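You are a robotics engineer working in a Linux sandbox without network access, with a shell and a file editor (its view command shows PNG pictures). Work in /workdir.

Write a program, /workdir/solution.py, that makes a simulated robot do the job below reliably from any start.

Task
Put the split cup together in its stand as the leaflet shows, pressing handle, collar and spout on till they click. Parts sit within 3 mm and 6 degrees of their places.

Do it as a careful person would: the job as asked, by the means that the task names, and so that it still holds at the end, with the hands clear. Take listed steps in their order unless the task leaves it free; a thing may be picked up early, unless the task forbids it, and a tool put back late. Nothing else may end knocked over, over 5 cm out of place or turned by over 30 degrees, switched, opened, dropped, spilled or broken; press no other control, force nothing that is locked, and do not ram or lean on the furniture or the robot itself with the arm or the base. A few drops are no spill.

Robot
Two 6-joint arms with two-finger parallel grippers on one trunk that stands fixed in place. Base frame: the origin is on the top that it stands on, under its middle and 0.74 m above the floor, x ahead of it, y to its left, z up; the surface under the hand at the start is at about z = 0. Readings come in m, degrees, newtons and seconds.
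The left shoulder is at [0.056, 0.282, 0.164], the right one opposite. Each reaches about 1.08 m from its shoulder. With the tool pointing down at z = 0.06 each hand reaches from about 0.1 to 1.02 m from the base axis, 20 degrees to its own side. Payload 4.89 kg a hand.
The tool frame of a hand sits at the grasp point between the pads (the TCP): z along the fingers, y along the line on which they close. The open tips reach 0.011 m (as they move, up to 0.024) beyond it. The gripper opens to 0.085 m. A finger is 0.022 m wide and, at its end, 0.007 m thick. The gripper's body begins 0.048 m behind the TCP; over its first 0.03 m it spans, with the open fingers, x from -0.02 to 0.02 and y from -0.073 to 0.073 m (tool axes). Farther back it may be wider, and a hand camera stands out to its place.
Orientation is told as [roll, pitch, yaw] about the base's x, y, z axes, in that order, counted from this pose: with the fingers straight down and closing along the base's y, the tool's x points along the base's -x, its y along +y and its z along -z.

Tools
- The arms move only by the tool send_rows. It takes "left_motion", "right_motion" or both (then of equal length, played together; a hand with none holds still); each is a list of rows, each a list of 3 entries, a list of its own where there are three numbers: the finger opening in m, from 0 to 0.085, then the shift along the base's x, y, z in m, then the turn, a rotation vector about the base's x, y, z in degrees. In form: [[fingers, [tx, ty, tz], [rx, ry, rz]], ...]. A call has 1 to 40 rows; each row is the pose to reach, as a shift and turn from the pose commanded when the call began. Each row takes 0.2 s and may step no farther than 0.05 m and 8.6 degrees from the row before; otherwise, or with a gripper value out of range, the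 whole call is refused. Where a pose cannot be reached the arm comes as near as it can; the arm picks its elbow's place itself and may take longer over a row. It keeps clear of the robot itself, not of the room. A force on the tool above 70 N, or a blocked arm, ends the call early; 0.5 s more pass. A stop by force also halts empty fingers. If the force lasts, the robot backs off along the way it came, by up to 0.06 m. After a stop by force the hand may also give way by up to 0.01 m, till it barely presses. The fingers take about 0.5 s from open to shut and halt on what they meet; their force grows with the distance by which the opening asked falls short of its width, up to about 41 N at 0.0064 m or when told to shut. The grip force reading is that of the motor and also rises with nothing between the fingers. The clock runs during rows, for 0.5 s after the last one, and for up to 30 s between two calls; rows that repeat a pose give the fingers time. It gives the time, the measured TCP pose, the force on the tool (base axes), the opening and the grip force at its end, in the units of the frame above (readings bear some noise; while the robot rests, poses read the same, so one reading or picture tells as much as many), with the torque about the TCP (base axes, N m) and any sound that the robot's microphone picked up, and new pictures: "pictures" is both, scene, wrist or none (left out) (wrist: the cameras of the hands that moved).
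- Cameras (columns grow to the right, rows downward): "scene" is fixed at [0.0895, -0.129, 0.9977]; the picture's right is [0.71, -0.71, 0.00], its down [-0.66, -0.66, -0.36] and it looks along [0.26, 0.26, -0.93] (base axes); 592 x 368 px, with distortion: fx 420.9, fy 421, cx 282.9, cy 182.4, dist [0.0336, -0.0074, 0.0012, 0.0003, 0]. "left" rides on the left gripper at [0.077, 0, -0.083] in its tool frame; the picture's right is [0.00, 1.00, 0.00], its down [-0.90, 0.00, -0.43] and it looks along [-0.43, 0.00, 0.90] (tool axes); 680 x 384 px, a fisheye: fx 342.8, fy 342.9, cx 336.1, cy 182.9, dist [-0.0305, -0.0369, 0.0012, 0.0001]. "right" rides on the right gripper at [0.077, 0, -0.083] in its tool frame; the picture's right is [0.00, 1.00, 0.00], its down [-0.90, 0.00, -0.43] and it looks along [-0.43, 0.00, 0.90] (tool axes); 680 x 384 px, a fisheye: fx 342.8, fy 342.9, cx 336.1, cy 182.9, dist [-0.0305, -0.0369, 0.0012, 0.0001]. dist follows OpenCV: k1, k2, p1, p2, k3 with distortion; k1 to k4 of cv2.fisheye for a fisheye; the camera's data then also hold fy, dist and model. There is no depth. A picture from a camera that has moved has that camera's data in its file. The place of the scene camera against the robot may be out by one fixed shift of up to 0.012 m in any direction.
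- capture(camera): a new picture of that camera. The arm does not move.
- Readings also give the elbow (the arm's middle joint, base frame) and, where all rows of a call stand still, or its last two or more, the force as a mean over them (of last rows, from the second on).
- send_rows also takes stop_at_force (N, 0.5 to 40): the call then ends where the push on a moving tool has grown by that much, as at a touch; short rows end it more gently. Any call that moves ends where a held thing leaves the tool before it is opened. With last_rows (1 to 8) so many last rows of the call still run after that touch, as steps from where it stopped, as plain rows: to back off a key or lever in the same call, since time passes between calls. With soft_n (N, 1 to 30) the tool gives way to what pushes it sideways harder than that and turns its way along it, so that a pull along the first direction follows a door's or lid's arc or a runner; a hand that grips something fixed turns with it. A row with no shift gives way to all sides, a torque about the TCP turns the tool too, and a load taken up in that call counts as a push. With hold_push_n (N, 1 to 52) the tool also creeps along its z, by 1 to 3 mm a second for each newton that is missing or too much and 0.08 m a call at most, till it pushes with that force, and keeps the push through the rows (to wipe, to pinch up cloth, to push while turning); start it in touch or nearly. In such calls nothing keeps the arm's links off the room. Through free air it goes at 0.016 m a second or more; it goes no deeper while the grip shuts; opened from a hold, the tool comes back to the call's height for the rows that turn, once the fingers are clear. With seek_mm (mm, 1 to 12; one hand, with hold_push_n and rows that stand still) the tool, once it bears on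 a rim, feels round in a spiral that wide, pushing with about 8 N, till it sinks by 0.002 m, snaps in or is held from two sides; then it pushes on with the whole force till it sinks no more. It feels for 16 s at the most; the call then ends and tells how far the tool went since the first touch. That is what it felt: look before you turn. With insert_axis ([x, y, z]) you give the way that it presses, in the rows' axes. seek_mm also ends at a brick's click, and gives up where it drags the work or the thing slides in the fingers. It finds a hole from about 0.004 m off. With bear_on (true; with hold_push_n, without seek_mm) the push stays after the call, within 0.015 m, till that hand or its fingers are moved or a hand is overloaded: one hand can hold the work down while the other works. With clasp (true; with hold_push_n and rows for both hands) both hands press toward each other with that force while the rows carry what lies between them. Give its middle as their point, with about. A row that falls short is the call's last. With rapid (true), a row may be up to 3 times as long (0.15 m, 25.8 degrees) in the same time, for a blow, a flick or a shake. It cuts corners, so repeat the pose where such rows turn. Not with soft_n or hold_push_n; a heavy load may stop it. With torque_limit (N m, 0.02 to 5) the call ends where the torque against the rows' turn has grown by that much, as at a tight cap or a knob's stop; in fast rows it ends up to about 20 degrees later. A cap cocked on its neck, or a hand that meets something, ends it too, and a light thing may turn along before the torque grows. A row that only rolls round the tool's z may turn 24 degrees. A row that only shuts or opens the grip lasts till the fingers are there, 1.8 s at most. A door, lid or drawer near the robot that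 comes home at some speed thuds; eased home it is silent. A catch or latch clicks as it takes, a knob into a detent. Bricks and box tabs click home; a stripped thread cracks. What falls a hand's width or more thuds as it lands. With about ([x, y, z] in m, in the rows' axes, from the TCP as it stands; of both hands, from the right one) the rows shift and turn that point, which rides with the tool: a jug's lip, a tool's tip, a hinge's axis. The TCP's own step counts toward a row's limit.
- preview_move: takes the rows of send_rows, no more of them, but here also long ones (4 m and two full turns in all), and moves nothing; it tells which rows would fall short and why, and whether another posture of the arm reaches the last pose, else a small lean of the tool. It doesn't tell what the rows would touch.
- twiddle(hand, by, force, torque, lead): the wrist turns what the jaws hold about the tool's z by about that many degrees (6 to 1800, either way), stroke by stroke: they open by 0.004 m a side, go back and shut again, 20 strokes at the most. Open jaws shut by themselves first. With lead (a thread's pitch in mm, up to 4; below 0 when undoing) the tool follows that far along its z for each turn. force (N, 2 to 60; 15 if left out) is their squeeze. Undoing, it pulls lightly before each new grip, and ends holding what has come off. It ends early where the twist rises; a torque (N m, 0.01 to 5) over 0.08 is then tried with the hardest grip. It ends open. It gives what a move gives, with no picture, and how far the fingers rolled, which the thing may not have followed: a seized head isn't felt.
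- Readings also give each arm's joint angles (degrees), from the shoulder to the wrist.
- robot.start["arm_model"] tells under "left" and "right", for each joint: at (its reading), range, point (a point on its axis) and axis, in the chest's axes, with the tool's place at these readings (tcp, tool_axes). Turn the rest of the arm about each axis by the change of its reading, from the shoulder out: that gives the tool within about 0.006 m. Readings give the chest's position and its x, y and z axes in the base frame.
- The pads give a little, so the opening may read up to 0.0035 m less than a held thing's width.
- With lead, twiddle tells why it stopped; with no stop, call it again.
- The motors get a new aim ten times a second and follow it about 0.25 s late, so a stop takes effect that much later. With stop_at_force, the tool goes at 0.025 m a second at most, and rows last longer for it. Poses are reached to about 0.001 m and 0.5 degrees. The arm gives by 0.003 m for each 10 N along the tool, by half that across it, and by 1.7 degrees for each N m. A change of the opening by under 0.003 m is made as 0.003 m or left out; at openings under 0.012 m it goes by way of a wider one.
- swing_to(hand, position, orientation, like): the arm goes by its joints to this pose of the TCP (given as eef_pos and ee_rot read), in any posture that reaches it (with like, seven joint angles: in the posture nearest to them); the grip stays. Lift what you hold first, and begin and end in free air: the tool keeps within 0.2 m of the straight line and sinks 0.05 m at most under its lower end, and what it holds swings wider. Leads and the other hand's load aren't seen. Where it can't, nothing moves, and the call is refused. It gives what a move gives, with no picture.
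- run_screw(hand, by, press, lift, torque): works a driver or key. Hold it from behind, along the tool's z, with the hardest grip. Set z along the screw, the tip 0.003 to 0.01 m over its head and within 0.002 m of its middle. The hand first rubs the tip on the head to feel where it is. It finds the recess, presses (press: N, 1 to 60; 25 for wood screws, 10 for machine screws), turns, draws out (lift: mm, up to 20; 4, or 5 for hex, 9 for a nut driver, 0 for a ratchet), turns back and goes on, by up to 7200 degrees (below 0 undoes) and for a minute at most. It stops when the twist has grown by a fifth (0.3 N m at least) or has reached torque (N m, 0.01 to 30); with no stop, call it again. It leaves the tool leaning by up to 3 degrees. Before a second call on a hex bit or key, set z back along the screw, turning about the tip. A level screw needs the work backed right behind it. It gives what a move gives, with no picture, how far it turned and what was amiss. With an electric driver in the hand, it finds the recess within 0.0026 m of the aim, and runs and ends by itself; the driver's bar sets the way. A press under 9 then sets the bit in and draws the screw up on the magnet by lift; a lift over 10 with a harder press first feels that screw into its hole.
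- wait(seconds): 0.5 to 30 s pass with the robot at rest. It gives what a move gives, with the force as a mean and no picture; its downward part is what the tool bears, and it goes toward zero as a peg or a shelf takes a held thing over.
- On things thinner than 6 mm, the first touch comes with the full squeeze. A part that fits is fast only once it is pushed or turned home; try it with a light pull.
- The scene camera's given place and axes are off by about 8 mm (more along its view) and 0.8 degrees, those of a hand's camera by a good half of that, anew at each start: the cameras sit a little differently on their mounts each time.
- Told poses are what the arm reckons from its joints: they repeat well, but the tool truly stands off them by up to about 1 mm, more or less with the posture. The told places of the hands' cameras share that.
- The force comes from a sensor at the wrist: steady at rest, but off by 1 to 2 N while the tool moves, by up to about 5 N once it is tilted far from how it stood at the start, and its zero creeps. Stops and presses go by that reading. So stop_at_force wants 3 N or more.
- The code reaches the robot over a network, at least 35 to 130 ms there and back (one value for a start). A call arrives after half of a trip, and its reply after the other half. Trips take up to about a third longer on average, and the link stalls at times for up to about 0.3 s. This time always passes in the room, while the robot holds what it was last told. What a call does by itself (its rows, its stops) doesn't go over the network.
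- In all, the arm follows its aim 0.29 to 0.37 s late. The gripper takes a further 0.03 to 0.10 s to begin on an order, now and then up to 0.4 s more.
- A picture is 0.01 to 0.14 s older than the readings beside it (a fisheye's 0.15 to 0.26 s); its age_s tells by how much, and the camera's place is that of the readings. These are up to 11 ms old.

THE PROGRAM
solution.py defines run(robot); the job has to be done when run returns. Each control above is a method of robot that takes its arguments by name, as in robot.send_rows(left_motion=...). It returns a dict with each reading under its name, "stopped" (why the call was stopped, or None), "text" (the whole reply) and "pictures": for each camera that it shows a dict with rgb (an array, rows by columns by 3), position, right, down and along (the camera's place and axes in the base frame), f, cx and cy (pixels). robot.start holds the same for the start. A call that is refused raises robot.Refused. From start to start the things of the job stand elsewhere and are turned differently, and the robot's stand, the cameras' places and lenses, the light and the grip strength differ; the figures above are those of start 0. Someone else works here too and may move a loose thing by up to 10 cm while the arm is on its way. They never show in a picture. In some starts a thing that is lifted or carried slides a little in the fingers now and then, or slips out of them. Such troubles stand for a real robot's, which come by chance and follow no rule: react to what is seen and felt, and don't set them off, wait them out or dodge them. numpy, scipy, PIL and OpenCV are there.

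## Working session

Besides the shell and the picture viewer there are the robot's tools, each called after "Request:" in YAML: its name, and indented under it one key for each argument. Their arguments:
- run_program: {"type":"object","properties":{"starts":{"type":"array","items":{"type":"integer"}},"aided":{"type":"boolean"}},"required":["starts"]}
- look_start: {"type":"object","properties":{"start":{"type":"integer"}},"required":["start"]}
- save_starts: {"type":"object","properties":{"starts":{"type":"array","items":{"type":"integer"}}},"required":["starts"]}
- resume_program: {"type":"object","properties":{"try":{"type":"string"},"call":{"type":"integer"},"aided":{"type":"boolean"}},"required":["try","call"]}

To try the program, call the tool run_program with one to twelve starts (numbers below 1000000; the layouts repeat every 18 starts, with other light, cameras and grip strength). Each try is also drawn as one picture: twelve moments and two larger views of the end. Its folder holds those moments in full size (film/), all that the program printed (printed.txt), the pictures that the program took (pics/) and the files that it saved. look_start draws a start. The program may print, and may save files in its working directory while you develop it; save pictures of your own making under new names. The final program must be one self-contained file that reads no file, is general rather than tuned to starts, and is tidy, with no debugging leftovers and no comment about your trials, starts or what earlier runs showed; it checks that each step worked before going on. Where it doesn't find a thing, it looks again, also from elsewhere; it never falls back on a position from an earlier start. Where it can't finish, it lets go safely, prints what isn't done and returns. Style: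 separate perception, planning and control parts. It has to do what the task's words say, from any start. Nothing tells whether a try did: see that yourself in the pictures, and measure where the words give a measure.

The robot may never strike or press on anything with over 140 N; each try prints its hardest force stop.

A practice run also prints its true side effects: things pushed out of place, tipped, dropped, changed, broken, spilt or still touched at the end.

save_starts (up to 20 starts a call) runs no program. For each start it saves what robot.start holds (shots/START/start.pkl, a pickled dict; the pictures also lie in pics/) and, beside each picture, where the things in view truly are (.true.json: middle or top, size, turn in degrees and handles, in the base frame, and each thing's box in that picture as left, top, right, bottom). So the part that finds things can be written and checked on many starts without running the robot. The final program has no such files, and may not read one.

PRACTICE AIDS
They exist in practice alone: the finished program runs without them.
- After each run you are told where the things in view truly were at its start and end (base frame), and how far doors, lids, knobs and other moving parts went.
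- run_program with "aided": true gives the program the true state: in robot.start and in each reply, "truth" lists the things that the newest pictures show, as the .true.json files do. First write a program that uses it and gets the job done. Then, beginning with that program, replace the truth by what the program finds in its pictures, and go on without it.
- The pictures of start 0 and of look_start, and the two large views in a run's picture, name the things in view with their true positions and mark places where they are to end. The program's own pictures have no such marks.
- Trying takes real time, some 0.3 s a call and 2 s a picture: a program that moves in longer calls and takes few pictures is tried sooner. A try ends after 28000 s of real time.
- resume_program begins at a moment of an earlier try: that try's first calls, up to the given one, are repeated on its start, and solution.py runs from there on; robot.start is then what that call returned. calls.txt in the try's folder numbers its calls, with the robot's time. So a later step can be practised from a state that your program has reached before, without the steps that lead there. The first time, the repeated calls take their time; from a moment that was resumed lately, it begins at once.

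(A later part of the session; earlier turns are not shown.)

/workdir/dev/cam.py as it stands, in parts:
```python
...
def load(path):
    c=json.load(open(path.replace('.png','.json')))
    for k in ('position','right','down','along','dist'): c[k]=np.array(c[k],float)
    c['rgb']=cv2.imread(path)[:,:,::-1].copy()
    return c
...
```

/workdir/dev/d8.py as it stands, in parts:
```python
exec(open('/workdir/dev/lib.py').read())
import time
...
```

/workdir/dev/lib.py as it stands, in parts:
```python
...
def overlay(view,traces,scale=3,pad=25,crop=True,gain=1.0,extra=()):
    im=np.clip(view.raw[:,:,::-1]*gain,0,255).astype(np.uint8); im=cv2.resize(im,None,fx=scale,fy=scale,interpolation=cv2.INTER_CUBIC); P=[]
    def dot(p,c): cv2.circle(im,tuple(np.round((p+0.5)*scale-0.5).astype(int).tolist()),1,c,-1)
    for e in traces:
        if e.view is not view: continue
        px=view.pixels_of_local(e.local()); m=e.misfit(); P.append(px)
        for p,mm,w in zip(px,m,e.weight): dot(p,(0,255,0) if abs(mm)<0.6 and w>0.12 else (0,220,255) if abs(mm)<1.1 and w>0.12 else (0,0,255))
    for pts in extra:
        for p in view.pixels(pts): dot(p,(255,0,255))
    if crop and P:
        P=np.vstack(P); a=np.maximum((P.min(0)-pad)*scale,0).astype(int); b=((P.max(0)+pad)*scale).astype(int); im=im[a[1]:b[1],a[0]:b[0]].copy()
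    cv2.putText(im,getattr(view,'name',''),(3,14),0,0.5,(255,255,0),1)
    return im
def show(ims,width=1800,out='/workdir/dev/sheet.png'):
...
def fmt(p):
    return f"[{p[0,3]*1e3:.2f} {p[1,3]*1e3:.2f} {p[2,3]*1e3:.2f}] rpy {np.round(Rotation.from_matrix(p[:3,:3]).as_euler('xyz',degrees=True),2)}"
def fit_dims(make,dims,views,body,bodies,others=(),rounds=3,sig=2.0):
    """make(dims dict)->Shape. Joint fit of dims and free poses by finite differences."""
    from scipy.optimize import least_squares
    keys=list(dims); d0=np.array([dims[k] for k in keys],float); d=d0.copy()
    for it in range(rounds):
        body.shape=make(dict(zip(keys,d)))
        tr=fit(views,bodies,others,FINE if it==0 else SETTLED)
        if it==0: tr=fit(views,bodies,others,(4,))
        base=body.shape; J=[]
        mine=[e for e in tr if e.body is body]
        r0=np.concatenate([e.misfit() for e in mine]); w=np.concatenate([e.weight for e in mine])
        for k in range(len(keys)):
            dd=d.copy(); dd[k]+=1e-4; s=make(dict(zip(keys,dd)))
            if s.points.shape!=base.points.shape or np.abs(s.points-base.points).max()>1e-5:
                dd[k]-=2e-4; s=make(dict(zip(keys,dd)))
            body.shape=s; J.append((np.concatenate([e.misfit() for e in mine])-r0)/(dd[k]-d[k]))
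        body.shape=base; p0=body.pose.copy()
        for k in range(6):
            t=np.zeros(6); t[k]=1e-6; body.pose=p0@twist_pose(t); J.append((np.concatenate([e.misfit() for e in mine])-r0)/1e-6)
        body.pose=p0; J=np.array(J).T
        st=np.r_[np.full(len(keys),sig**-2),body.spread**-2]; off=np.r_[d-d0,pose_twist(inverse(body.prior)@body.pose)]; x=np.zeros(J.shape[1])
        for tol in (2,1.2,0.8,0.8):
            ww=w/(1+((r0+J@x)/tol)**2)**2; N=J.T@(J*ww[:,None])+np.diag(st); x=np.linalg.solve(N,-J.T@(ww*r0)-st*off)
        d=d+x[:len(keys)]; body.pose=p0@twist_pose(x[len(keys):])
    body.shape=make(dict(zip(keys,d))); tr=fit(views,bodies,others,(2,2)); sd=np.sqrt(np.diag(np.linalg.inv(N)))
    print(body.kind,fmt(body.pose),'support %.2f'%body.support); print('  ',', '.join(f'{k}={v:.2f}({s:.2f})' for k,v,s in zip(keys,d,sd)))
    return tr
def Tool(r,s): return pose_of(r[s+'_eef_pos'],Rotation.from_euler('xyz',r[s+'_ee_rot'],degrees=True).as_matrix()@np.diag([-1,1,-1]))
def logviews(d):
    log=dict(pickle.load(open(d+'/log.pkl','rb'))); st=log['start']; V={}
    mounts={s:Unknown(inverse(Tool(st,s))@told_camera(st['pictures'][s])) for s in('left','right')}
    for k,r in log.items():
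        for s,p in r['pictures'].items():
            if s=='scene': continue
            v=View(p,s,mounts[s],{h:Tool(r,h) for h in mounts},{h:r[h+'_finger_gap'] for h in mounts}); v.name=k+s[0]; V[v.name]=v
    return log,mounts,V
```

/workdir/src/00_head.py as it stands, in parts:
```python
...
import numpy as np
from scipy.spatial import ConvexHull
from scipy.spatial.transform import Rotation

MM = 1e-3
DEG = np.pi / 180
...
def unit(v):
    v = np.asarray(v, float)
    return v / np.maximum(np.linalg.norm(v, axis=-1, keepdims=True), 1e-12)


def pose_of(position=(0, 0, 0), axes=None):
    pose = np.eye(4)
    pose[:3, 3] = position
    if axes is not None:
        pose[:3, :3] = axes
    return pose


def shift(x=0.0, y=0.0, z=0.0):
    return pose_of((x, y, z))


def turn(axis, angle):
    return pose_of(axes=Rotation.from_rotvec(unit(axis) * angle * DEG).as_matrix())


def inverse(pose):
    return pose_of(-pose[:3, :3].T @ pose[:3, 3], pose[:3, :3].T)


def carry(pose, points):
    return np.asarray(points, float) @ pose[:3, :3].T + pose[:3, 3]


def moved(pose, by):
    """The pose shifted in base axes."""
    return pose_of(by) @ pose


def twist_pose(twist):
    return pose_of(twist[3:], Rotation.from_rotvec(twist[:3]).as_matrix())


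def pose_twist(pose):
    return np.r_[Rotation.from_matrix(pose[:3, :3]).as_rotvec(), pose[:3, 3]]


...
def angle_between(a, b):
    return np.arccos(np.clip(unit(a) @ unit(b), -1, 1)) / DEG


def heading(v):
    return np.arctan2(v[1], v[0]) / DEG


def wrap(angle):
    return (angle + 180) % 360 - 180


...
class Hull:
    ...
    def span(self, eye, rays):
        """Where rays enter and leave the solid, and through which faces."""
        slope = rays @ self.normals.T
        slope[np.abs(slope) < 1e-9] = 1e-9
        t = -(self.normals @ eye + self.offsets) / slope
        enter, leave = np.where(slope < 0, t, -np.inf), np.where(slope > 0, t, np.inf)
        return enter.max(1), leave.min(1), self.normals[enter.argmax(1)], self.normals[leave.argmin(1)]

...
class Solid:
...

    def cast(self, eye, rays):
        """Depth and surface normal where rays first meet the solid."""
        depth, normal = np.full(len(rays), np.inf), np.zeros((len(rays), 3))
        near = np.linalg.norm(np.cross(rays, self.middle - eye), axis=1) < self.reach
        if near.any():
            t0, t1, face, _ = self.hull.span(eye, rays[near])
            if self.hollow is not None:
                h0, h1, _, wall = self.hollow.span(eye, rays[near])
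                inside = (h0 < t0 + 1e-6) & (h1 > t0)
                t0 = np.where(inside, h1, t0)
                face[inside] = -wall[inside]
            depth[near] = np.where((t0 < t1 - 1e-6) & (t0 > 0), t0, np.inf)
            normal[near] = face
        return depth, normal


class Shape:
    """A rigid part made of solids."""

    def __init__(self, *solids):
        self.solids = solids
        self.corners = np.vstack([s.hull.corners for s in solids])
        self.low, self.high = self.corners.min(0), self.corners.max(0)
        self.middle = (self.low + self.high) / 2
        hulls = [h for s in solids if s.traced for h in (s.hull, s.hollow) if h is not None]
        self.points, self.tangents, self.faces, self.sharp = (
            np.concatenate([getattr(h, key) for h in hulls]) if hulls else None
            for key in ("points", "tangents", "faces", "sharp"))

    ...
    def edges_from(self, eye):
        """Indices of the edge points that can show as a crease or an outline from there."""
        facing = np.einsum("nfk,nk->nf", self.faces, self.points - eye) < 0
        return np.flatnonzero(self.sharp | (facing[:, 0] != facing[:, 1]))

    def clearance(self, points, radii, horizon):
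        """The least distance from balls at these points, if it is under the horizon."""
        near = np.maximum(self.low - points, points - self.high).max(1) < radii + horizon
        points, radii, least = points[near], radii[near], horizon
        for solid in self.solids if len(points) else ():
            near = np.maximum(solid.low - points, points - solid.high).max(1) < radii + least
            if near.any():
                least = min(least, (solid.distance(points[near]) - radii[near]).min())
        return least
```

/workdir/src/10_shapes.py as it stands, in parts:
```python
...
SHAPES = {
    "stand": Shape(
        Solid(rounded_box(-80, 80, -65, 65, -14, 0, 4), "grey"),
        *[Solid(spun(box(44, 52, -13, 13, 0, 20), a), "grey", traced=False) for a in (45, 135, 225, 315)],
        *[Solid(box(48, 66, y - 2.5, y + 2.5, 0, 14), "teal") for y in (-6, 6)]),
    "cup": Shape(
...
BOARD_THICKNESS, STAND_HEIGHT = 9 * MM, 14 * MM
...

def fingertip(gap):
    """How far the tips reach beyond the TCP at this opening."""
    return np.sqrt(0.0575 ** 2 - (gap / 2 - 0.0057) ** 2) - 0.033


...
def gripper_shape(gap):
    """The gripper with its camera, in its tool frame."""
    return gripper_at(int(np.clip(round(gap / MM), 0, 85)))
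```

```bash
cd /workdir; cat > src/20_vision.py <<'E'


# ======================================================================================
# Perception, part 1: pictures, and fitting the parts' edges to them
# ======================================================================================

WOOD = np.exp([0.15, 0.0, -0.28])
NEUTRAL = ("white", "grey")


def ramp(value, low, high):
    return np.clip((value - low) / (high - low), 0, 1)


def likeness(rgb, colour):
    """How well white-balanced pixels match a colour of the kit, from 0 to 1."""
    r, g, b = np.moveaxis(np.log(np.maximum(rgb, 0) + 6), -1, 0)
    red, blue = r - g, b - g
    if colour == "teal":
        return ramp(-red, 0.10, 0.28) * ramp(blue, -0.40, -0.22) * ramp(-blue, -0.36, -0.24)
    if colour == "pink":
        return ramp(red, 0.25, 0.45) * ramp(blue, -0.12, 0.05)
    if colour == "lime":
        return ramp(-red, -0.16, -0.07) * ramp(-blue, 0.45, 0.70)
    if colour == "orange":
        return ramp(red, 0.42, 0.58) * ramp(-blue, 0.12, 0.30)
    if colour not in NEUTRAL:
        return np.ones_like(red)
    neutral = ramp(blue - red, -0.36, -0.20) * ramp(red, -0.30, -0.16) * ramp(-red, -0.35, -0.2)
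    if colour == "white":
        return neutral * ramp(g, np.log(45), np.log(75))
    return neutral * ramp(-g, -np.log(210), -np.log(170))


class Unknown:
    """A pose under estimation, with a prior; it is fixed while it has no spread."""

    def __init__(self, pose=None):
        self.pose = np.eye(4) if pose is None else pose.copy()
        self.prior = self.stiffness = None
        self.doubt = np.zeros(6)

    def expect(self, spread, frame=None):
        """Takes the present pose as the prior. The spread is in degrees and mm, about the frame or its own axes."""
        self.prior, self.stiffness = self.pose.copy(), None
        if spread is not None:
            local = np.eye(4) if frame is None else inverse(frame) @ self.pose
            axes = local[:3, :3]
            adjoint = np.block([[axes, np.zeros((3, 3))], [np.cross(local[:3, 3], axes.T).T, axes]])
            scaled = adjoint / (np.asarray(spread, float) * np.repeat([DEG, MM], 3))[:, None]
            self.stiffness = scaled.T @ scaled
        return self


class Body(Unknown):
    """A shape in the base frame or, while a hand holds it, in that hand's tool frame."""

    def __init__(self, kind, pose, hand=None, shape=None):
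        super().__init__(pose)
        self.kind, self.hand, self.shape = kind, hand, shape or SHAPES[kind]
        self.support = self.evidence = 0.0
        self.views = []

    @property
    def middle(self):
        return carry(self.pose, self.shape.middle)

    def seen_in(self, view):
        return self.pose if self.hand is None else view.tools[self.hand] @ self.pose

    def expect_resting(self, tilt, yaw, across, height):
        return self.expect((tilt, tilt, yaw, across, across, height), pose_of(self.middle))


class Camera(Unknown):
    """A hand's camera: its pose in the tool frame, its lens and its colour cast."""

    def __init__(self, picture, hand, tool):
        u, _, vt = np.linalg.svd(np.column_stack([picture[k] for k in ("right", "down", "along")]))
        super().__init__(inverse(tool) @ pose_of(picture["position"], u @ vt))
        self.hand, self.gain = hand, np.ones(3)
        self.focal = np.array([picture["f"], picture["fy"]])
        self.centre = np.array([picture["cx"], picture["cy"]])
        self.dist = np.asarray(picture["dist"], float)
        self.size = np.array(np.shape(picture["rgb"])[1::-1])

    def balance(self, rgb):
        """Sets the colour gains from a picture that mostly shows the wooden board."""
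        logs = np.log(rgb[rgb.min(2) > 50] + 6.0)
        self.gain = WOOD / np.exp(np.median(logs - logs[:, 1:2], axis=0))

    def bend(self, theta):
        return theta * np.polyval(np.r_[self.dist[::-1], 1], theta ** 2)

    def pixels(self, points):
        off = np.maximum(np.hypot(points[..., 0], points[..., 1]), 1e-9)
        bent = self.bend(np.minimum(np.arctan2(off, points[..., 2]), 1.25))
        return self.centre + self.focal * points[..., :2] * (bent / off)[..., None]

    def rays(self, pixels):
        flat = (np.asarray(pixels, float) - self.centre) / self.focal
        bent = np.maximum(np.linalg.norm(flat, axis=-1), 1e-9)
        table = np.linspace(0, 1.25, 400)
        theta = np.interp(bent, self.bend(table), table)
        return np.concatenate([flat * (np.sin(theta) / bent)[..., None], np.cos(theta)[..., None]], -1)


def cast(eye, rays, placed):
    """Depth, normal, colour and index of what the rays meet first among pairs of shape and pose."""
    depth, normal = np.full(len(rays), 9.0), np.zeros((len(rays), 3))
    colour, owner = np.full(len(rays), "", "U6"), np.full(len(rays), -1)
    for index, (shape, pose) in enumerate(placed):
        local_eye, local_rays = carry(inverse(pose), eye), rays @ pose[:3, :3]
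        for solid, near in shape.solids_along(local_eye, local_rays):
            d, n = solid.cast(local_eye, local_rays[near])
            first = d < depth[near]
            hit = near[first]
            depth[hit], normal[hit], colour[hit], owner[hit] = d[first], n[first] @ pose[:3, :3].T, solid.colour, index
    return depth, normal, colour, owner


class View:
    """A hand camera's picture, with where both grippers were. The sway is the error in that arm's told pose."""

    def __init__(self, camera, rgb, tools, gaps):
        self.camera, self.tools, self.sway = camera, tools, Unknown()
        self.rgb = (rgb * camera.gain).astype(np.float32)
        bright = (cv2.blur(self.rgb.max(2), (5, 5)) > 6).astype(np.uint8)
        self.lit = cv2.erode(bright, np.ones((7, 7), np.uint8), borderValue=0)
        self.grippers = [Body("gripper", np.eye(4), hand, gripper_shape(gaps[hand])) for hand in tools]

    @property
    def pose(self):
        return self.tools[self.camera.hand] @ self.camera.pose @ self.sway.pose

    @property
    def eye(self):
        return self.pose[:3, 3]

    def pixels(self, points):
        return self.camera.pixels(carry(inverse(self.pose), points))

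    def rays(self, pixels):
        return self.camera.rays(pixels) @ self.pose[:3, :3].T

    def on_level(self, rays, height):
        return self.eye + rays * ((height - self.eye[2]) / np.minimum(rays[..., 2], -1e-3))[..., None]

    def cast(self, rays, bodies):
        return cast(self.eye, rays, [(body.shape, body.seen_in(self)) for body in bodies])


def sample(image, pixels, smooth=cv2.INTER_LINEAR):
    """The image's values at an array of pixels with two leading axes."""
    pixels = pixels.astype(np.float32)
    return cv2.remap(image, pixels[..., 0], pixels[..., 1], smooth)


@dataclass
class Edges:
    """Edge points of a body that show in a view, and where the picture has them."""
    view: View
    body: Body
    index: np.ndarray
    pixels: np.ndarray
    across: np.ndarray
    colours: np.ndarray
    brighter: np.ndarray
    found: np.ndarray = None
    weight: np.ndarray = None

    def local(self):
        return carry(inverse(self.view.pose) @ self.body.seen_in(self.view), self.body.shape.points[self.index])

    def misfit(self):
        return np.sum((self.view.camera.pixels(self.local()) - self.found) * self.across, 1)

    def confirmed(self):
        return (self.weight > 0.12) & (np.abs(self.misfit()) < 1.1)


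def visible_edges(view, body, bodies):
    """Keeps the edge points that nothing hides and whose two sides differ in colour, slope or depth."""
    pose, eye = body.seen_in(view), view.eye
    index = body.shape.edges_from(carry(inverse(pose), eye))
    points, tangents = carry(pose, body.shape.points[index]), body.shape.tangents[index] @ pose[:3, :3].T
    pixels = view.pixels(points)
    sideways = np.cross(tangents, unit(points - eye))
    keep = (sample(view.lit, pixels[None], cv2.INTER_NEAREST)[0] > 0) & (np.linalg.norm(sideways, axis=1) > 0.15)
    index, points, tangents, pixels, sideways = (a[keep] for a in (index, points, tangents, pixels, unit(sideways)))
    if not len(index):
        return None
    distance = np.linalg.norm(points - eye, axis=1)
    step = sideways * (distance * 0.8 / view.camera.focal[0])[:, None]
    scene = [body] + [b for b in bodies if b is not body]
    depth, normal, colour, owner = (a.reshape(3, len(points), *a.shape[1:]) for a in
                                    view.cast(unit(np.vstack([points - step, points + step, points]) - eye), scene))
    unhidden = depth[2] > distance - 1.2 * MM
    depth, normal, colour, owner = depth[:2], normal[:2], colour[:2], owner[:2]
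    hands = view.cast(unit(np.vstack([points - 3 * step, points + 3 * step]) - eye), view.grippers)[0].reshape(2, -1)
    level = np.abs(depth - distance) < 10 * MM
    differs = (colour[0] != colour[1]) | (np.sum(normal[0] * normal[1], 1) < 0.75) | ~level.all(0)
    keep = (unhidden & differs & ((owner == 0) & level).any(0) & (depth > distance - 10 * MM).all(0)
            & (hands > distance + 10 * MM).all(0))
    if not keep.any():
        return None
    along = unit(view.pixels(points + tangents * 0.1 * MM) - pixels)
    across = along[:, ::-1] * [1, -1]
    across *= np.sign(np.sum(across * (view.pixels(points + step) - pixels), 1))[:, None]
    brighter = np.where(colour[0] == colour[1], normal[1, :, 2] - normal[0, :, 2], 0)
    return Edges(view, body, index[keep], pixels[keep], across[keep], colour[:, keep], brighter[keep])


def search_edges(edges, reach):
    """Looks across each edge point for the step in the picture that suits the colours on its two sides."""
    steps = np.arange(-reach - 3, reach + 3.1, 0.5)
    line = edges.pixels[:, None] + steps[:, None] * edges.across[:, None]
    along = (edges.across[:, ::-1] * [1, -1])[:, None]
    profile = np.mean([sample(edges.view.rgb, line + k * along, cv2.INTER_CUBIC) for k in (-1, 0, 1)], 0)
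    change = profile[:, 8:-4] - profile[:, 4:-8]
    sides, steps = np.stack([profile[:, 2:-10], profile[:, 10:-2]]), steps[6:-6]
    size = np.linalg.norm(change, axis=2)
    contrast = size / (np.linalg.norm(sides.mean(0), axis=2) + 40)
    suits = np.ones_like(size)
    for colour in set(edges.colours.ravel()) - {"", "wood"}:
        match = likeness(sides, colour)
        has = (edges.colours == colour)[..., None]
        suits *= np.where(has, 0.1 + 0.9 * match, 1).prod(0)
        suits *= np.where(has[::-1] & ~has, 1 - (0.4 if colour in NEUTRAL else 0.8) * match, 1).prod(0)
    suits *= np.where(change.sum(2) * edges.brighter[:, None] < -0.5 * size, 0.3, 1)
    peak = np.zeros_like(size, bool)
    peak[:, 1:-1] = (size[:, 1:-1] >= size[:, :-2]) & (size[:, 1:-1] > size[:, 2:])
    quality = peak * suits * contrast / (contrast + 0.12) * ramp(contrast, 0.02, 0.06)
    best = np.clip((quality * np.exp(-0.5 * (steps / reach) ** 2)).argmax(1), 1, len(steps) - 2)
    row = np.arange(len(best))
    low, top, high = size[row, best - 1], size[row, best], size[row, best + 1]
    offset = steps[best] + 0.25 * np.clip((high - low) / np.maximum(2 * top - low - high, 1e-6), -1, 1)
    edges.found = edges.pixels + offset[:, None] * edges.across
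    edges.weight = quality[row, best]
    return edges


def adjust(traces, unknowns, tolerance):
    """One robust Gauss-Newton step on all unknown poses."""
    place = {id(u): slice(6 * k, 6 * k + 6) for k, u in enumerate(unknowns)}
    normal = block_diag(*[u.stiffness for u in unknowns])
    pull = -normal @ np.concatenate([pose_twist(inverse(u.prior) @ u.pose) for u in unknowns])
    for edges in traces:
        view, body, local = edges.view, edges.body, edges.local()
        misfits = np.sum((view.camera.pixels(local + 1e-6 * np.eye(4, 3)[:, None]) - edges.found) * edges.across, 2)
        misfit, slope = misfits[3], (misfits[:3] - misfits[3]).T / 1e-6
        body_slope = slope @ (inverse(view.pose) @ body.seen_in(view))[:3, :3]
        by_camera = -np.hstack([np.cross(local, slope), slope])
        by_body = np.hstack([np.cross(body.shape.points[edges.index], body_slope), body_slope])
        jacobian = np.zeros((len(local), len(pull)))
        for unknown, block in ((body, by_body), (view.camera, by_camera), (view.sway, by_camera)):
            if id(unknown) in place:
                jacobian[:, place[id(unknown)]] = block
        weight = edges.weight / (1 + (misfit / tolerance) ** 2) ** 2 / max(tolerance, 1.0) ** 2
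        normal += jacobian.T @ (jacobian * weight[:, None])
        pull -= jacobian.T @ (weight * misfit)
    covariance = np.linalg.inv(normal)
    step = covariance @ pull
    for unknown in unknowns:
        unknown.pose = unknown.pose @ twist_pose(step[place[id(unknown)]])
        unknown.doubt = np.sqrt(np.diag(covariance))[place[id(unknown)]]


COARSE, FINE, SETTLED = (14, 10, 7, 5, 3, 2, 2), (7, 5, 3, 2, 2), (3, 2, 2)


def fit(views, bodies, others=(), reaches=FINE, loose=()):
    """Fits the bodies, and the loose cameras or sways, to the pictures. The other bodies only hide things.

    Each body is left with its evidence (edge points confirmed) and support (their share of those expected).
    """
    unknowns = [u for u in (*bodies, *loose) if u.stiffness is not None]
    traces = []
    for reach in reaches:
        traces = [visible_edges(view, body, [*bodies, *others]) for view in views for body in bodies]
        traces = [search_edges(edges, reach) for edges in traces if edges is not None]
        for tolerance in (reach, reach / 2, reach / 2.5) if unknowns else ():
            adjust(traces, unknowns, tolerance)
    for body in bodies:
        confirmed = [edges.confirmed() for edges in traces if edges.body is body]
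        body.evidence = sum(c.sum() for c in confirmed)
        body.support = body.evidence / max(sum(len(c) for c in confirmed), 1)
    return traces
E
cat > src/30_search.py <<'E'


# ======================================================================================
# Perception, part 2: finding a part anywhere in the pictures
# ======================================================================================

def hue_of(colour):
    return "neutral" if colour in NEUTRAL else colour


def covered(view, solids_and_poses):
    """A mask of the pixels that these solids cover, hollows included."""
    mask = np.zeros(view.lit.shape, np.uint8)
    for solid, pose in solids_and_poses:
        local = carry(inverse(view.pose) @ pose, np.vstack([solid.hull.corners, solid.hull.points]))
        local = local[local[:, 2] > 10 * MM]
        if len(local) > 2:
            cv2.fillConvexPoly(mask, cv2.convexHull(np.round(view.camera.pixels(local)).astype(np.int32)), 1)
    return cv2.dilate(mask, np.ones((3, 3), np.uint8)) > 0


def unexplained(view, colour, known, inside):
    """Where the picture has this colour within the working area, less the grippers and the known things."""
    solids = [(solid, body.seen_in(view)) for body in (*known, *view.grippers) for solid in body.shape.solids
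              if hue_of(solid.colour) in (hue_of(colour), "black")]
    height, width = view.lit.shape
    coarse = np.stack(np.meshgrid(np.arange(2, width, 4), np.arange(2, height, 4)), -1)
    rays = view.rays(coarse)
    area = inside(view.on_level(rays, 0.01)) | inside(view.on_level(rays, 0.1))
    area = cv2.resize(area.astype(np.uint8), (width, height), interpolation=cv2.INTER_NEAREST)
    match = likeness(cv2.GaussianBlur(view.rgb, (0, 0), 0.8), colour)
    return (match * area * view.lit * ~covered(view, solids)).astype(np.float32)


def seeds(view, match, shape, most=5):
    """Rays to the densest patches of a colour map, at the size that the shape would have."""
    size = view.camera.focal[0] * shape.radius / view.eye[2]
    dense = cv2.GaussianBlur(cv2.medianBlur(match, 3), (0, 0), 0.5 * size)
    rays = []
    while len(rays) < most and dense.max() > 0.04:
        spot = cv2.minMaxLoc(dense)[3]
        rays.append(view.rays(spot))
        cv2.circle(dense, spot, int(1.5 * size), 0, -1)
    return rays


class Window:
    """A small pinhole picture of a colour map round a ray, in which a shape's outline is slid about."""
    CELLS = 22

    def __init__(self, view, match, ray, shape, rest):
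        self.view, self.shape, self.rest = view, shape, rest
        self.height = carry(rest, shape.middle)[2]
        self.spot = view.on_level(ray, self.height)
        cell = 1.2 * shape.radius / np.linalg.norm(self.spot - view.eye) / self.CELLS
        right = unit(np.cross(ray, view.pose[:3, 1]))
        u, v = np.meshgrid(*2 * [np.arange(-2 * self.CELLS, 2 * self.CELLS + 1) * cell])
        self.rays = unit(ray + u[..., None] * right + v[..., None] * np.cross(ray, right))
        self.match = sample(match, view.pixels(view.eye + self.rays))

    def pose(self, yaw, spot):
        pose = turn(Z, yaw) @ self.rest
        return moved(pose, spot - carry(pose, self.shape.middle))

    def slide(self, yaw):
        """The best score of the outline at this yaw, and the ray on which it is reached."""
        rays = self.rays[self.CELLS:-self.CELLS, self.CELLS:-self.CELLS]
        colour = cast(self.view.eye, rays.reshape(-1, 3), [(self.shape, self.pose(yaw, self.spot))])[2]
        inner = (colour == self.shape.colour).reshape(rays.shape[:2]).astype(np.float32)
        rim = cv2.dilate(inner, np.ones((7, 7), np.uint8)) - inner
        scores = cv2.matchTemplate(self.match, (inner - rim) / max(inner.sum(), 1), cv2.TM_CCORR)
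        _, score, _, (column, row) = cv2.minMaxLoc(scores)
        return score * inner.sum() ** 0.15 / self.CELLS ** 0.3, rays[row, column]


def guesses(view, kind, known, inside):
    """Scored rough poses of a part, from how well its outline covers the picture's patches of its colour."""
    shape = SHAPES[kind]
    match = unexplained(view, shape.colour, known, inside)
    found = []
    for ray in seeds(view, match, shape):
        for rest, period in RESTS[kind]:
            yaws = np.arange(0, period, 15)
            window = Window(view, match, ray, shape, rest)
            score, nearer = max((window.slide(yaw) for yaw in yaws[::2]), key=lambda s: s[0])
            if score < 0.2:
                continue
            window = Window(view, match, nearer, shape, rest)
            slid = [window.slide(yaw) for yaw in yaws]
            for k, (score, best) in enumerate(slid):
                if score >= max(0.3, slid[k - 1][0], slid[(k + 1) % len(slid)][0]):
                    found.append((score, window.pose(yaws[k], view.on_level(best, window.height))))
    return found


def same_place(a, b, shape):
    return np.linalg.norm(carry(a, shape.corners) - carry(b, shape.corners), axis=1).max() < 0.3 * shape.radius


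def search(kind, views, known, inside, tries=6):
    """The part of this kind that the pictures bear out best, or None. The first picture that shows one decides."""
    shape = SHAPES[kind]
    for view in views:
        tried, fitted = [], []
        for _, pose in sorted(guesses(view, kind, known, inside), key=lambda guess: -guess[0]):
            if len(tried) < tries and not any(same_place(pose, other, shape) for other in tried):
                tried.append(pose)
                body = Body(kind, pose).expect_resting(6, 10, 10, 4)
                fit([view], [body], known, COARSE)
                if body.support > 0.35 and len(views) > 1:
                    fit(views, [body], known, FINE)
                if body.support > 0.45 and body.evidence > 30 and inside(body.middle):
                    fitted.append(body)
        if fitted:
            return max(fitted, key=lambda body: body.support * body.evidence ** 0.25)
    return None
E
python3 - <<'E'
s=open('/workdir/src/00_head.py').read()
s=s.replace("from scipy.spatial import ConvexHull\n","from scipy.linalg import block_diag\nfrom scipy.spatial import ConvexHull\n")
a=s.index('    def cast(self, eye, rays):'); b=s.index('class Shape:')
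s=s[:a]+'''    def cast(self, eye, rays):
        """Depth and surface normal where rays first meet the solid."""
        enter, leave, face, _ = self.hull.span(eye, rays)
        if self.hollow is not None:
            opens, closes, _, wall = self.hollow.span(eye, rays)
            inside = (opens < enter + 1e-6) & (closes > enter)
            enter = np.where(inside, closes, enter)
            face[inside] = -wall[inside]
        return np.where((enter < leave - 1e-6) & (enter > 0), enter, np.inf), face


'''+s[b:]
s=s.replace('''        self.middle = (self.low + self.high) / 2
''','''        self.middle, self.colour = (self.low + self.high) / 2, solids[0].colour
        self.radius = np.linalg.norm(self.corners - self.middle, axis=1).max()
        self.balls = np.array([s.middle for s in solids]), np.array([s.reach for s in solids])
''')
s=s.replace('''    def clearance(self, points, radii, horizon):''','''    def solids_along(self, eye, rays):
        """The solids that some rays may meet, each with the indices of those rays."""
        offsets = self.balls[0] - eye
        near = (np.sum(offsets ** 2, 1) - self.balls[1] ** 2)[:, None] < (offsets @ rays.T) ** 2
        return [(self.solids[k], np.flatnonzero(near[k])) for k in np.flatnonzero(near.any(1))]

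    def clearance(self, points, radii, horizon):''')
s=s.replace('"""A rigid part made of solids."""','"""A rigid part made of solids; the first gives it its colour."""')
open('/workdir/src/00_head.py','w').write(s)
s=open('/workdir/src/10_shapes.py').read()
s=s.replace('''def fingertip(gap):''','''def resting(kind, down, period=360, level=BOARD_THICKNESS):
    """The part's pose at rest with this direction of its own downward, and the turn after which it looks the same."""
    pose = pose_of(axes=Rotation.align_vectors([-Z], [unit(down)])[0].as_matrix())
    return shift(z=level - carry(pose, SHAPES[kind].corners)[:, 2].min()) @ pose, period


RESTS = {
    "stand": [resting("stand", -Z)],
    "cup": [resting("cup", -Z)],
    **{kind: [resting(kind, -Z, 180), resting(kind, Y, 180)]
       for kind in ("long divider", "medium divider", "short divider")},
    "handle": [resting("handle", Y), resting("handle", -Y)],
    "collar": [resting("collar", -Z, 1)],
    "spout": [resting("spout", -Z, level=41 * MM)],
    "lid": [resting("lid", -Z, 1)],
}


def fingertip(gap):''')
open('/workdir/src/10_shapes.py','w').write(s)
s=open('/workdir/dev/lib.py').read()
s=s[:s.index('def logviews')]+'''def logviews(d):
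    log=dict(pickle.load(open(d+'/log.pkl','rb'))); st=log['start']; V={}
    cams={s:Camera(st['pictures'][s],s,Tool(st,s)) for s in('left','right')}
    if 'over1' in log: cams['left'].balance(log['over1']['pictures']['left']['rgb']); cams['right'].balance(log['over2']['pictures']['right']['rgb'])
    for k,r in log.items():
        for s,p in r['pictures'].items():
            if s=='scene': continue
            v=View(cams[s],p['rgb'],{h:Tool(r,h) for h in cams},{h:r[h+'_finger_gap'] for h in cams}); v.name=k+s[0]; V[v.name]=v
    return log,cams,V
TRUE={'cup':'split cup','handle':'cup handle','collar':'cup collar','spout':'cup spout','lid':'dust lid','stand':'cup stand'}
def truth_err(b,T):
    c=[t for t in T if t['name']==TRUE.get(b.kind,b.kind)]
    if not c: return 'no truth'
    t=min(c,key=lambda t:np.linalg.norm(t['centre']-b.middle)); e=(b.middle-t['centre'])/MM
    return '%5.1f %5.1f %5.1f yaw %6.1f tilt %4.1f/%d'%(*e,wrap(heading(b.pose[:3,0])-t['yaw']),angle_between(b.pose[:3,2],Z),t['tilt'])
'''
s=s.replace('view.raw','view.rgb').replace('view.pixels_of_local','view.camera.pixels')
s=s.replace("st=np.r_[np.full(len(keys),sig**-2),body.spread**-2]","st=block_diag(np.eye(len(keys))/sig**2,body.stiffness)").replace("+np.diag(st); x=np.linalg.solve(N,-J.T@(ww*r0)-st*off)","+st; x=np.linalg.solve(N,-J.T@(ww*r0)-st@off)")
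open('/workdir/dev/lib.py','w').write(s)
E
cat > dev/t1.py <<'E'
exec(open('/workdir/dev/lib.py').read())
import time,sys
for d in sorted(glob.glob('runs/005_*'))[int(sys.argv[1]):int(sys.argv[2])]:
    log,cams,V=logviews(d); T=log['start']['truth']; t0=time.time()
    wide=lambda p:(p[...,0]>0.05)&(p[...,0]<0.56)&(np.abs(p[...,1])<0.55)
    st=search('stand',[V['over1l']],[],wide)
    if st is None: print(d,'NO STAND'); continue
    L=[V[k] for k in('over1l','standl','lidl','cupl','handlel')]; R=[V['over2r'],V['divr']]
    for c in cams.values(): c.expect((.4,.4,.4,3,3,3))
    st.pose=pose_of([*st.pose[:2,3],0.023])@turn(Z,heading(st.pose[:3,0])); st.expect_resting(0.2,3,8,0.5)
    fit(L+R,[st],[],COARSE,list(cams.values()))
    print(d[-2:],'stand',fmt(st.pose),'%.2f'%st.support,'%.1fs'%(time.time()-t0))
    known=[st,Body('board',st.pose)]
    def inside(p):
        q=carry(inverse(st.pose),p); return (np.abs(q[...,0])<0.47)&(q[...,1]>-0.3)&(q[...,1]<0.21)
    for kind in ('cup','collar','handle','spout','lid','long divider','medium divider','medium divider','short divider','short divider'):
        t0=time.time(); b=search(kind,R if 'div' in kind else L,known,inside)
        if b is None: print('   ',kind,'NOT FOUND'); continue
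        known.append(b); print('   ',kind.ljust(14),truth_err(b,T),'sup %.2f ev %d'%(b.support,b.evidence),'%.1fs'%(time.time()-t0))
E
export OMP_NUM_THREADS=1 OPENBLAS_NUM_THREADS=1; python3 dev/t1.py 0 3
```

```text
19 stand [344.00 60.00 23.04] rpy [  0.18   0.17 -89.9 ] 0.96 1.0s
    cup              1.0   0.1  -0.1 yaw   -0.1 tilt  0.3/0 sup 0.84 ev 975 3.4s
    collar           0.5   0.1   0.1 yaw   27.7 tilt  0.4/0 sup 0.89 ev 843 0.5s
    handle           0.4  -0.4   0.2 yaw    0.4 tilt 90.8/90 sup 0.88 ev 455 1.5s
    spout NOT FOUND
    lid              0.9   0.3   0.4 yaw   91.9 tilt  0.5/0 sup 0.87 ev 323 0.6s
    long divider     1.0  -0.1  -1.3 yaw -180.0 tilt  2.7/2 sup 0.63 ev 105 0.2s
    medium divider   2.0  -0.5   0.9 yaw -180.0 tilt  1.8/2 sup 0.96 ev 259 0.5s
    medium divider   1.5  -0.5   0.3 yaw -180.0 tilt  1.9/2 sup 0.89 ev 229 0.2s
    short divider    3.2  -3.7  -1.2 yaw -179.3 tilt  1.8/2 sup 0.72 ev 114 0.4s
    short divider    1.5  -1.7  -0.3 yaw  179.6 tilt  2.2/2 sup 0.72 ev 181 0.4s
20 stand [345.76 9.65 22.91] rpy [  0.06  -0.01 -89.78] 0.96 0.9s
    cup              3.2  -0.5  -1.2 yaw    0.4 tilt  8.4/8 sup 0.73 ev 1032 3.2s
    collar           2.6   0.1  -0.5 yaw   86.8 tilt  0.4/0 sup 0.83 ev 649 0.3s
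    handle           3.1  -1.2  -0.6 yaw    0.2 tilt 90.1/90 sup 0.90 ev 390 1.1s
    spout            2.0   0.7   0.5 yaw    0.0 tilt  1.6/0 sup 0.71 ev 211 0.5s
    lid              2.9   0.1   0.5 yaw   90.6 tilt  0.3/0 sup 0.83 ev 251 0.5s
    long divider NOT FOUND
    medium divider NOT FOUND
    medium divider NOT FOUND
    short divider NOT FOUND
    short divider NOT FOUND
21 stand [345.03 11.34 22.44] rpy [  0.12   0.14 -89.98] 0.94 1.2s
    cup              2.1   1.4  -1.0 yaw   -0.1 tilt  9.3/9 sup 0.85 ev 1140 3.6s
    collar           1.8   1.4  -0.4 yaw  -50.8 tilt  0.2/0 sup 0.89 ev 743 0.5s
    handle           1.8   0.4  -0.0 yaw    0.4 tilt 90.4/90 sup 0.77 ev 281 1.4s
    spout            1.7   1.0   0.0 yaw   -0.2 tilt  0.5/0 sup 0.74 ev 288 0.7s
    lid              2.2   1.4  -0.4 yaw   90.4 tilt  0.6/0 sup 0.85 ev 268 0.5s
    long divider     2.0   4.4   0.4 yaw -179.9 tilt  3.7/2 sup 0.73 ev 109 0.1s
    medium divider   3.0   0.9  -0.4 yaw -179.9 tilt  1.9/2 sup 0.96 ev 260 0.4s
    medium divider   2.8   0.9  -0.3 yaw  179.8 tilt  1.7/2 sup 0.86 ev 231 0.2s
    short divider    2.7   0.8  -0.2 yaw  179.8 tilt  2.2/2 sup 0.82 ev 207 0.6s
    short divider    4.8  -1.8  -2.7 yaw  180.0 tilt  2.1/2 sup 0.72 ev 71 0.2s
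```

```bash
cd /workdir; export OMP_NUM_THREADS=1 OPENBLAS_NUM_THREADS=1; (python3 dev/t1.py 3 8 > /tmp/o1 &  python3 dev/t1.py 8 12 > /tmp/o2; wait); cat /tmp/o1 /tmp/o2 | awk '/stand|NOT|NO /{print;next} { for(i=1;i<=NF;i++) if($i=="sup" && $(i+1)<0.66) print; else if($i=="yaw" && $1!="collar" && $1!="lid" && $2!="divider" && ($(i+1)>2||$(i+1)<-2)) print }'; cat > /tmp/a.py <<'E'
exec(open('/workdir/dev/lib.py').read())
ims=[]
for d in ('20','25'):
  log,cams,V=logviews('runs/005_start'+d)
  for k in ('over2r','divr'):
    v=V[k]; im=np.clip(v.rgb,0,255).astype(np.uint8)[:,:,::-1]
    m=np.stack([likeness(v.rgb,c) for c in('pink','lime','orange')],-1)
    ims+= [cv2.resize(x,None,fx=.66,fy=.66,interpolation=cv2.INTER_AREA) for x in(im,(m*255).astype(np.uint8))]
show(ims,1820)
E
python3 /tmp/a.py
```

```text
22 stand [293.33 60.56 22.90] rpy [  0.13   0.16 -89.94] 0.93 1.3s
    spout NOT FOUND
    long divider NOT FOUND
24 stand [342.30 59.91 23.60] rpy [  0.     0.09 -90.02] 0.94 1.5s
    spout           -0.7  -0.0   1.3 yaw   -0.8 tilt  0.4/0 sup 0.63 ev 232 0.7s
    lid NOT FOUND
25 stand [292.21 -42.09 22.72] rpy [ -0.12   0.27 -89.84] 0.95 1.2s
    long divider    -0.9  -2.8  -0.6 yaw -179.9 tilt  2.6/2 sup 0.64 ev 144 0.2s
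    medium divider NOT FOUND
26 stand [342.22 59.92 22.12] rpy [  0.14   0.24 -89.96] 0.93 1.3s
    spout           -1.0   0.0   0.3 yaw   -0.2 tilt  0.4/0 sup 0.64 ev 331 1.4s
    long divider NOT FOUND
28 stand [342.78 9.75 23.02] rpy [  0.04   0.19 -89.97] 0.97 1.2s
    long divider    -0.7  -0.5   0.1 yaw  179.9 tilt  2.2/2 sup 0.58 ev 102 0.2s
    medium divider NOT FOUND
    short divider   -1.3  -4.2  -1.6 yaw -174.0 tilt  3.7/2 sup 0.64 ev 49 0.4s
29 stand [293.57 60.60 23.33] rpy [  0.08   0.23 -90.  ] 0.95 1.4s
31 stand [293.29 61.10 22.93] rpy [  0.17   0.19 -89.94] 0.95 1.4s
    spout NOT FOUND
    long divider     0.7   0.5  -0.8 yaw -179.7 tilt  2.3/2 sup 0.64 ev 132 0.2s
33 stand [291.14 59.05 23.05] rpy [ -0.01   0.08 -89.96] 0.96 1.3s
    spout           -1.6  -0.6   0.8 yaw   -0.1 tilt  0.8/0 sup 0.63 ev 193 1.0s
    long divider    -1.2  -2.1   0.7 yaw -179.8 tilt  1.7/2 sup 0.65 ev 138 0.1s
35 stand [343.86 10.33 23.60] rpy [  0.09   0.26 -90.03] 0.94 1.3s
    spout            0.4   1.1   2.2 yaw    0.0 tilt  1.9/0 sup 0.64 ev 220 0.6s
```

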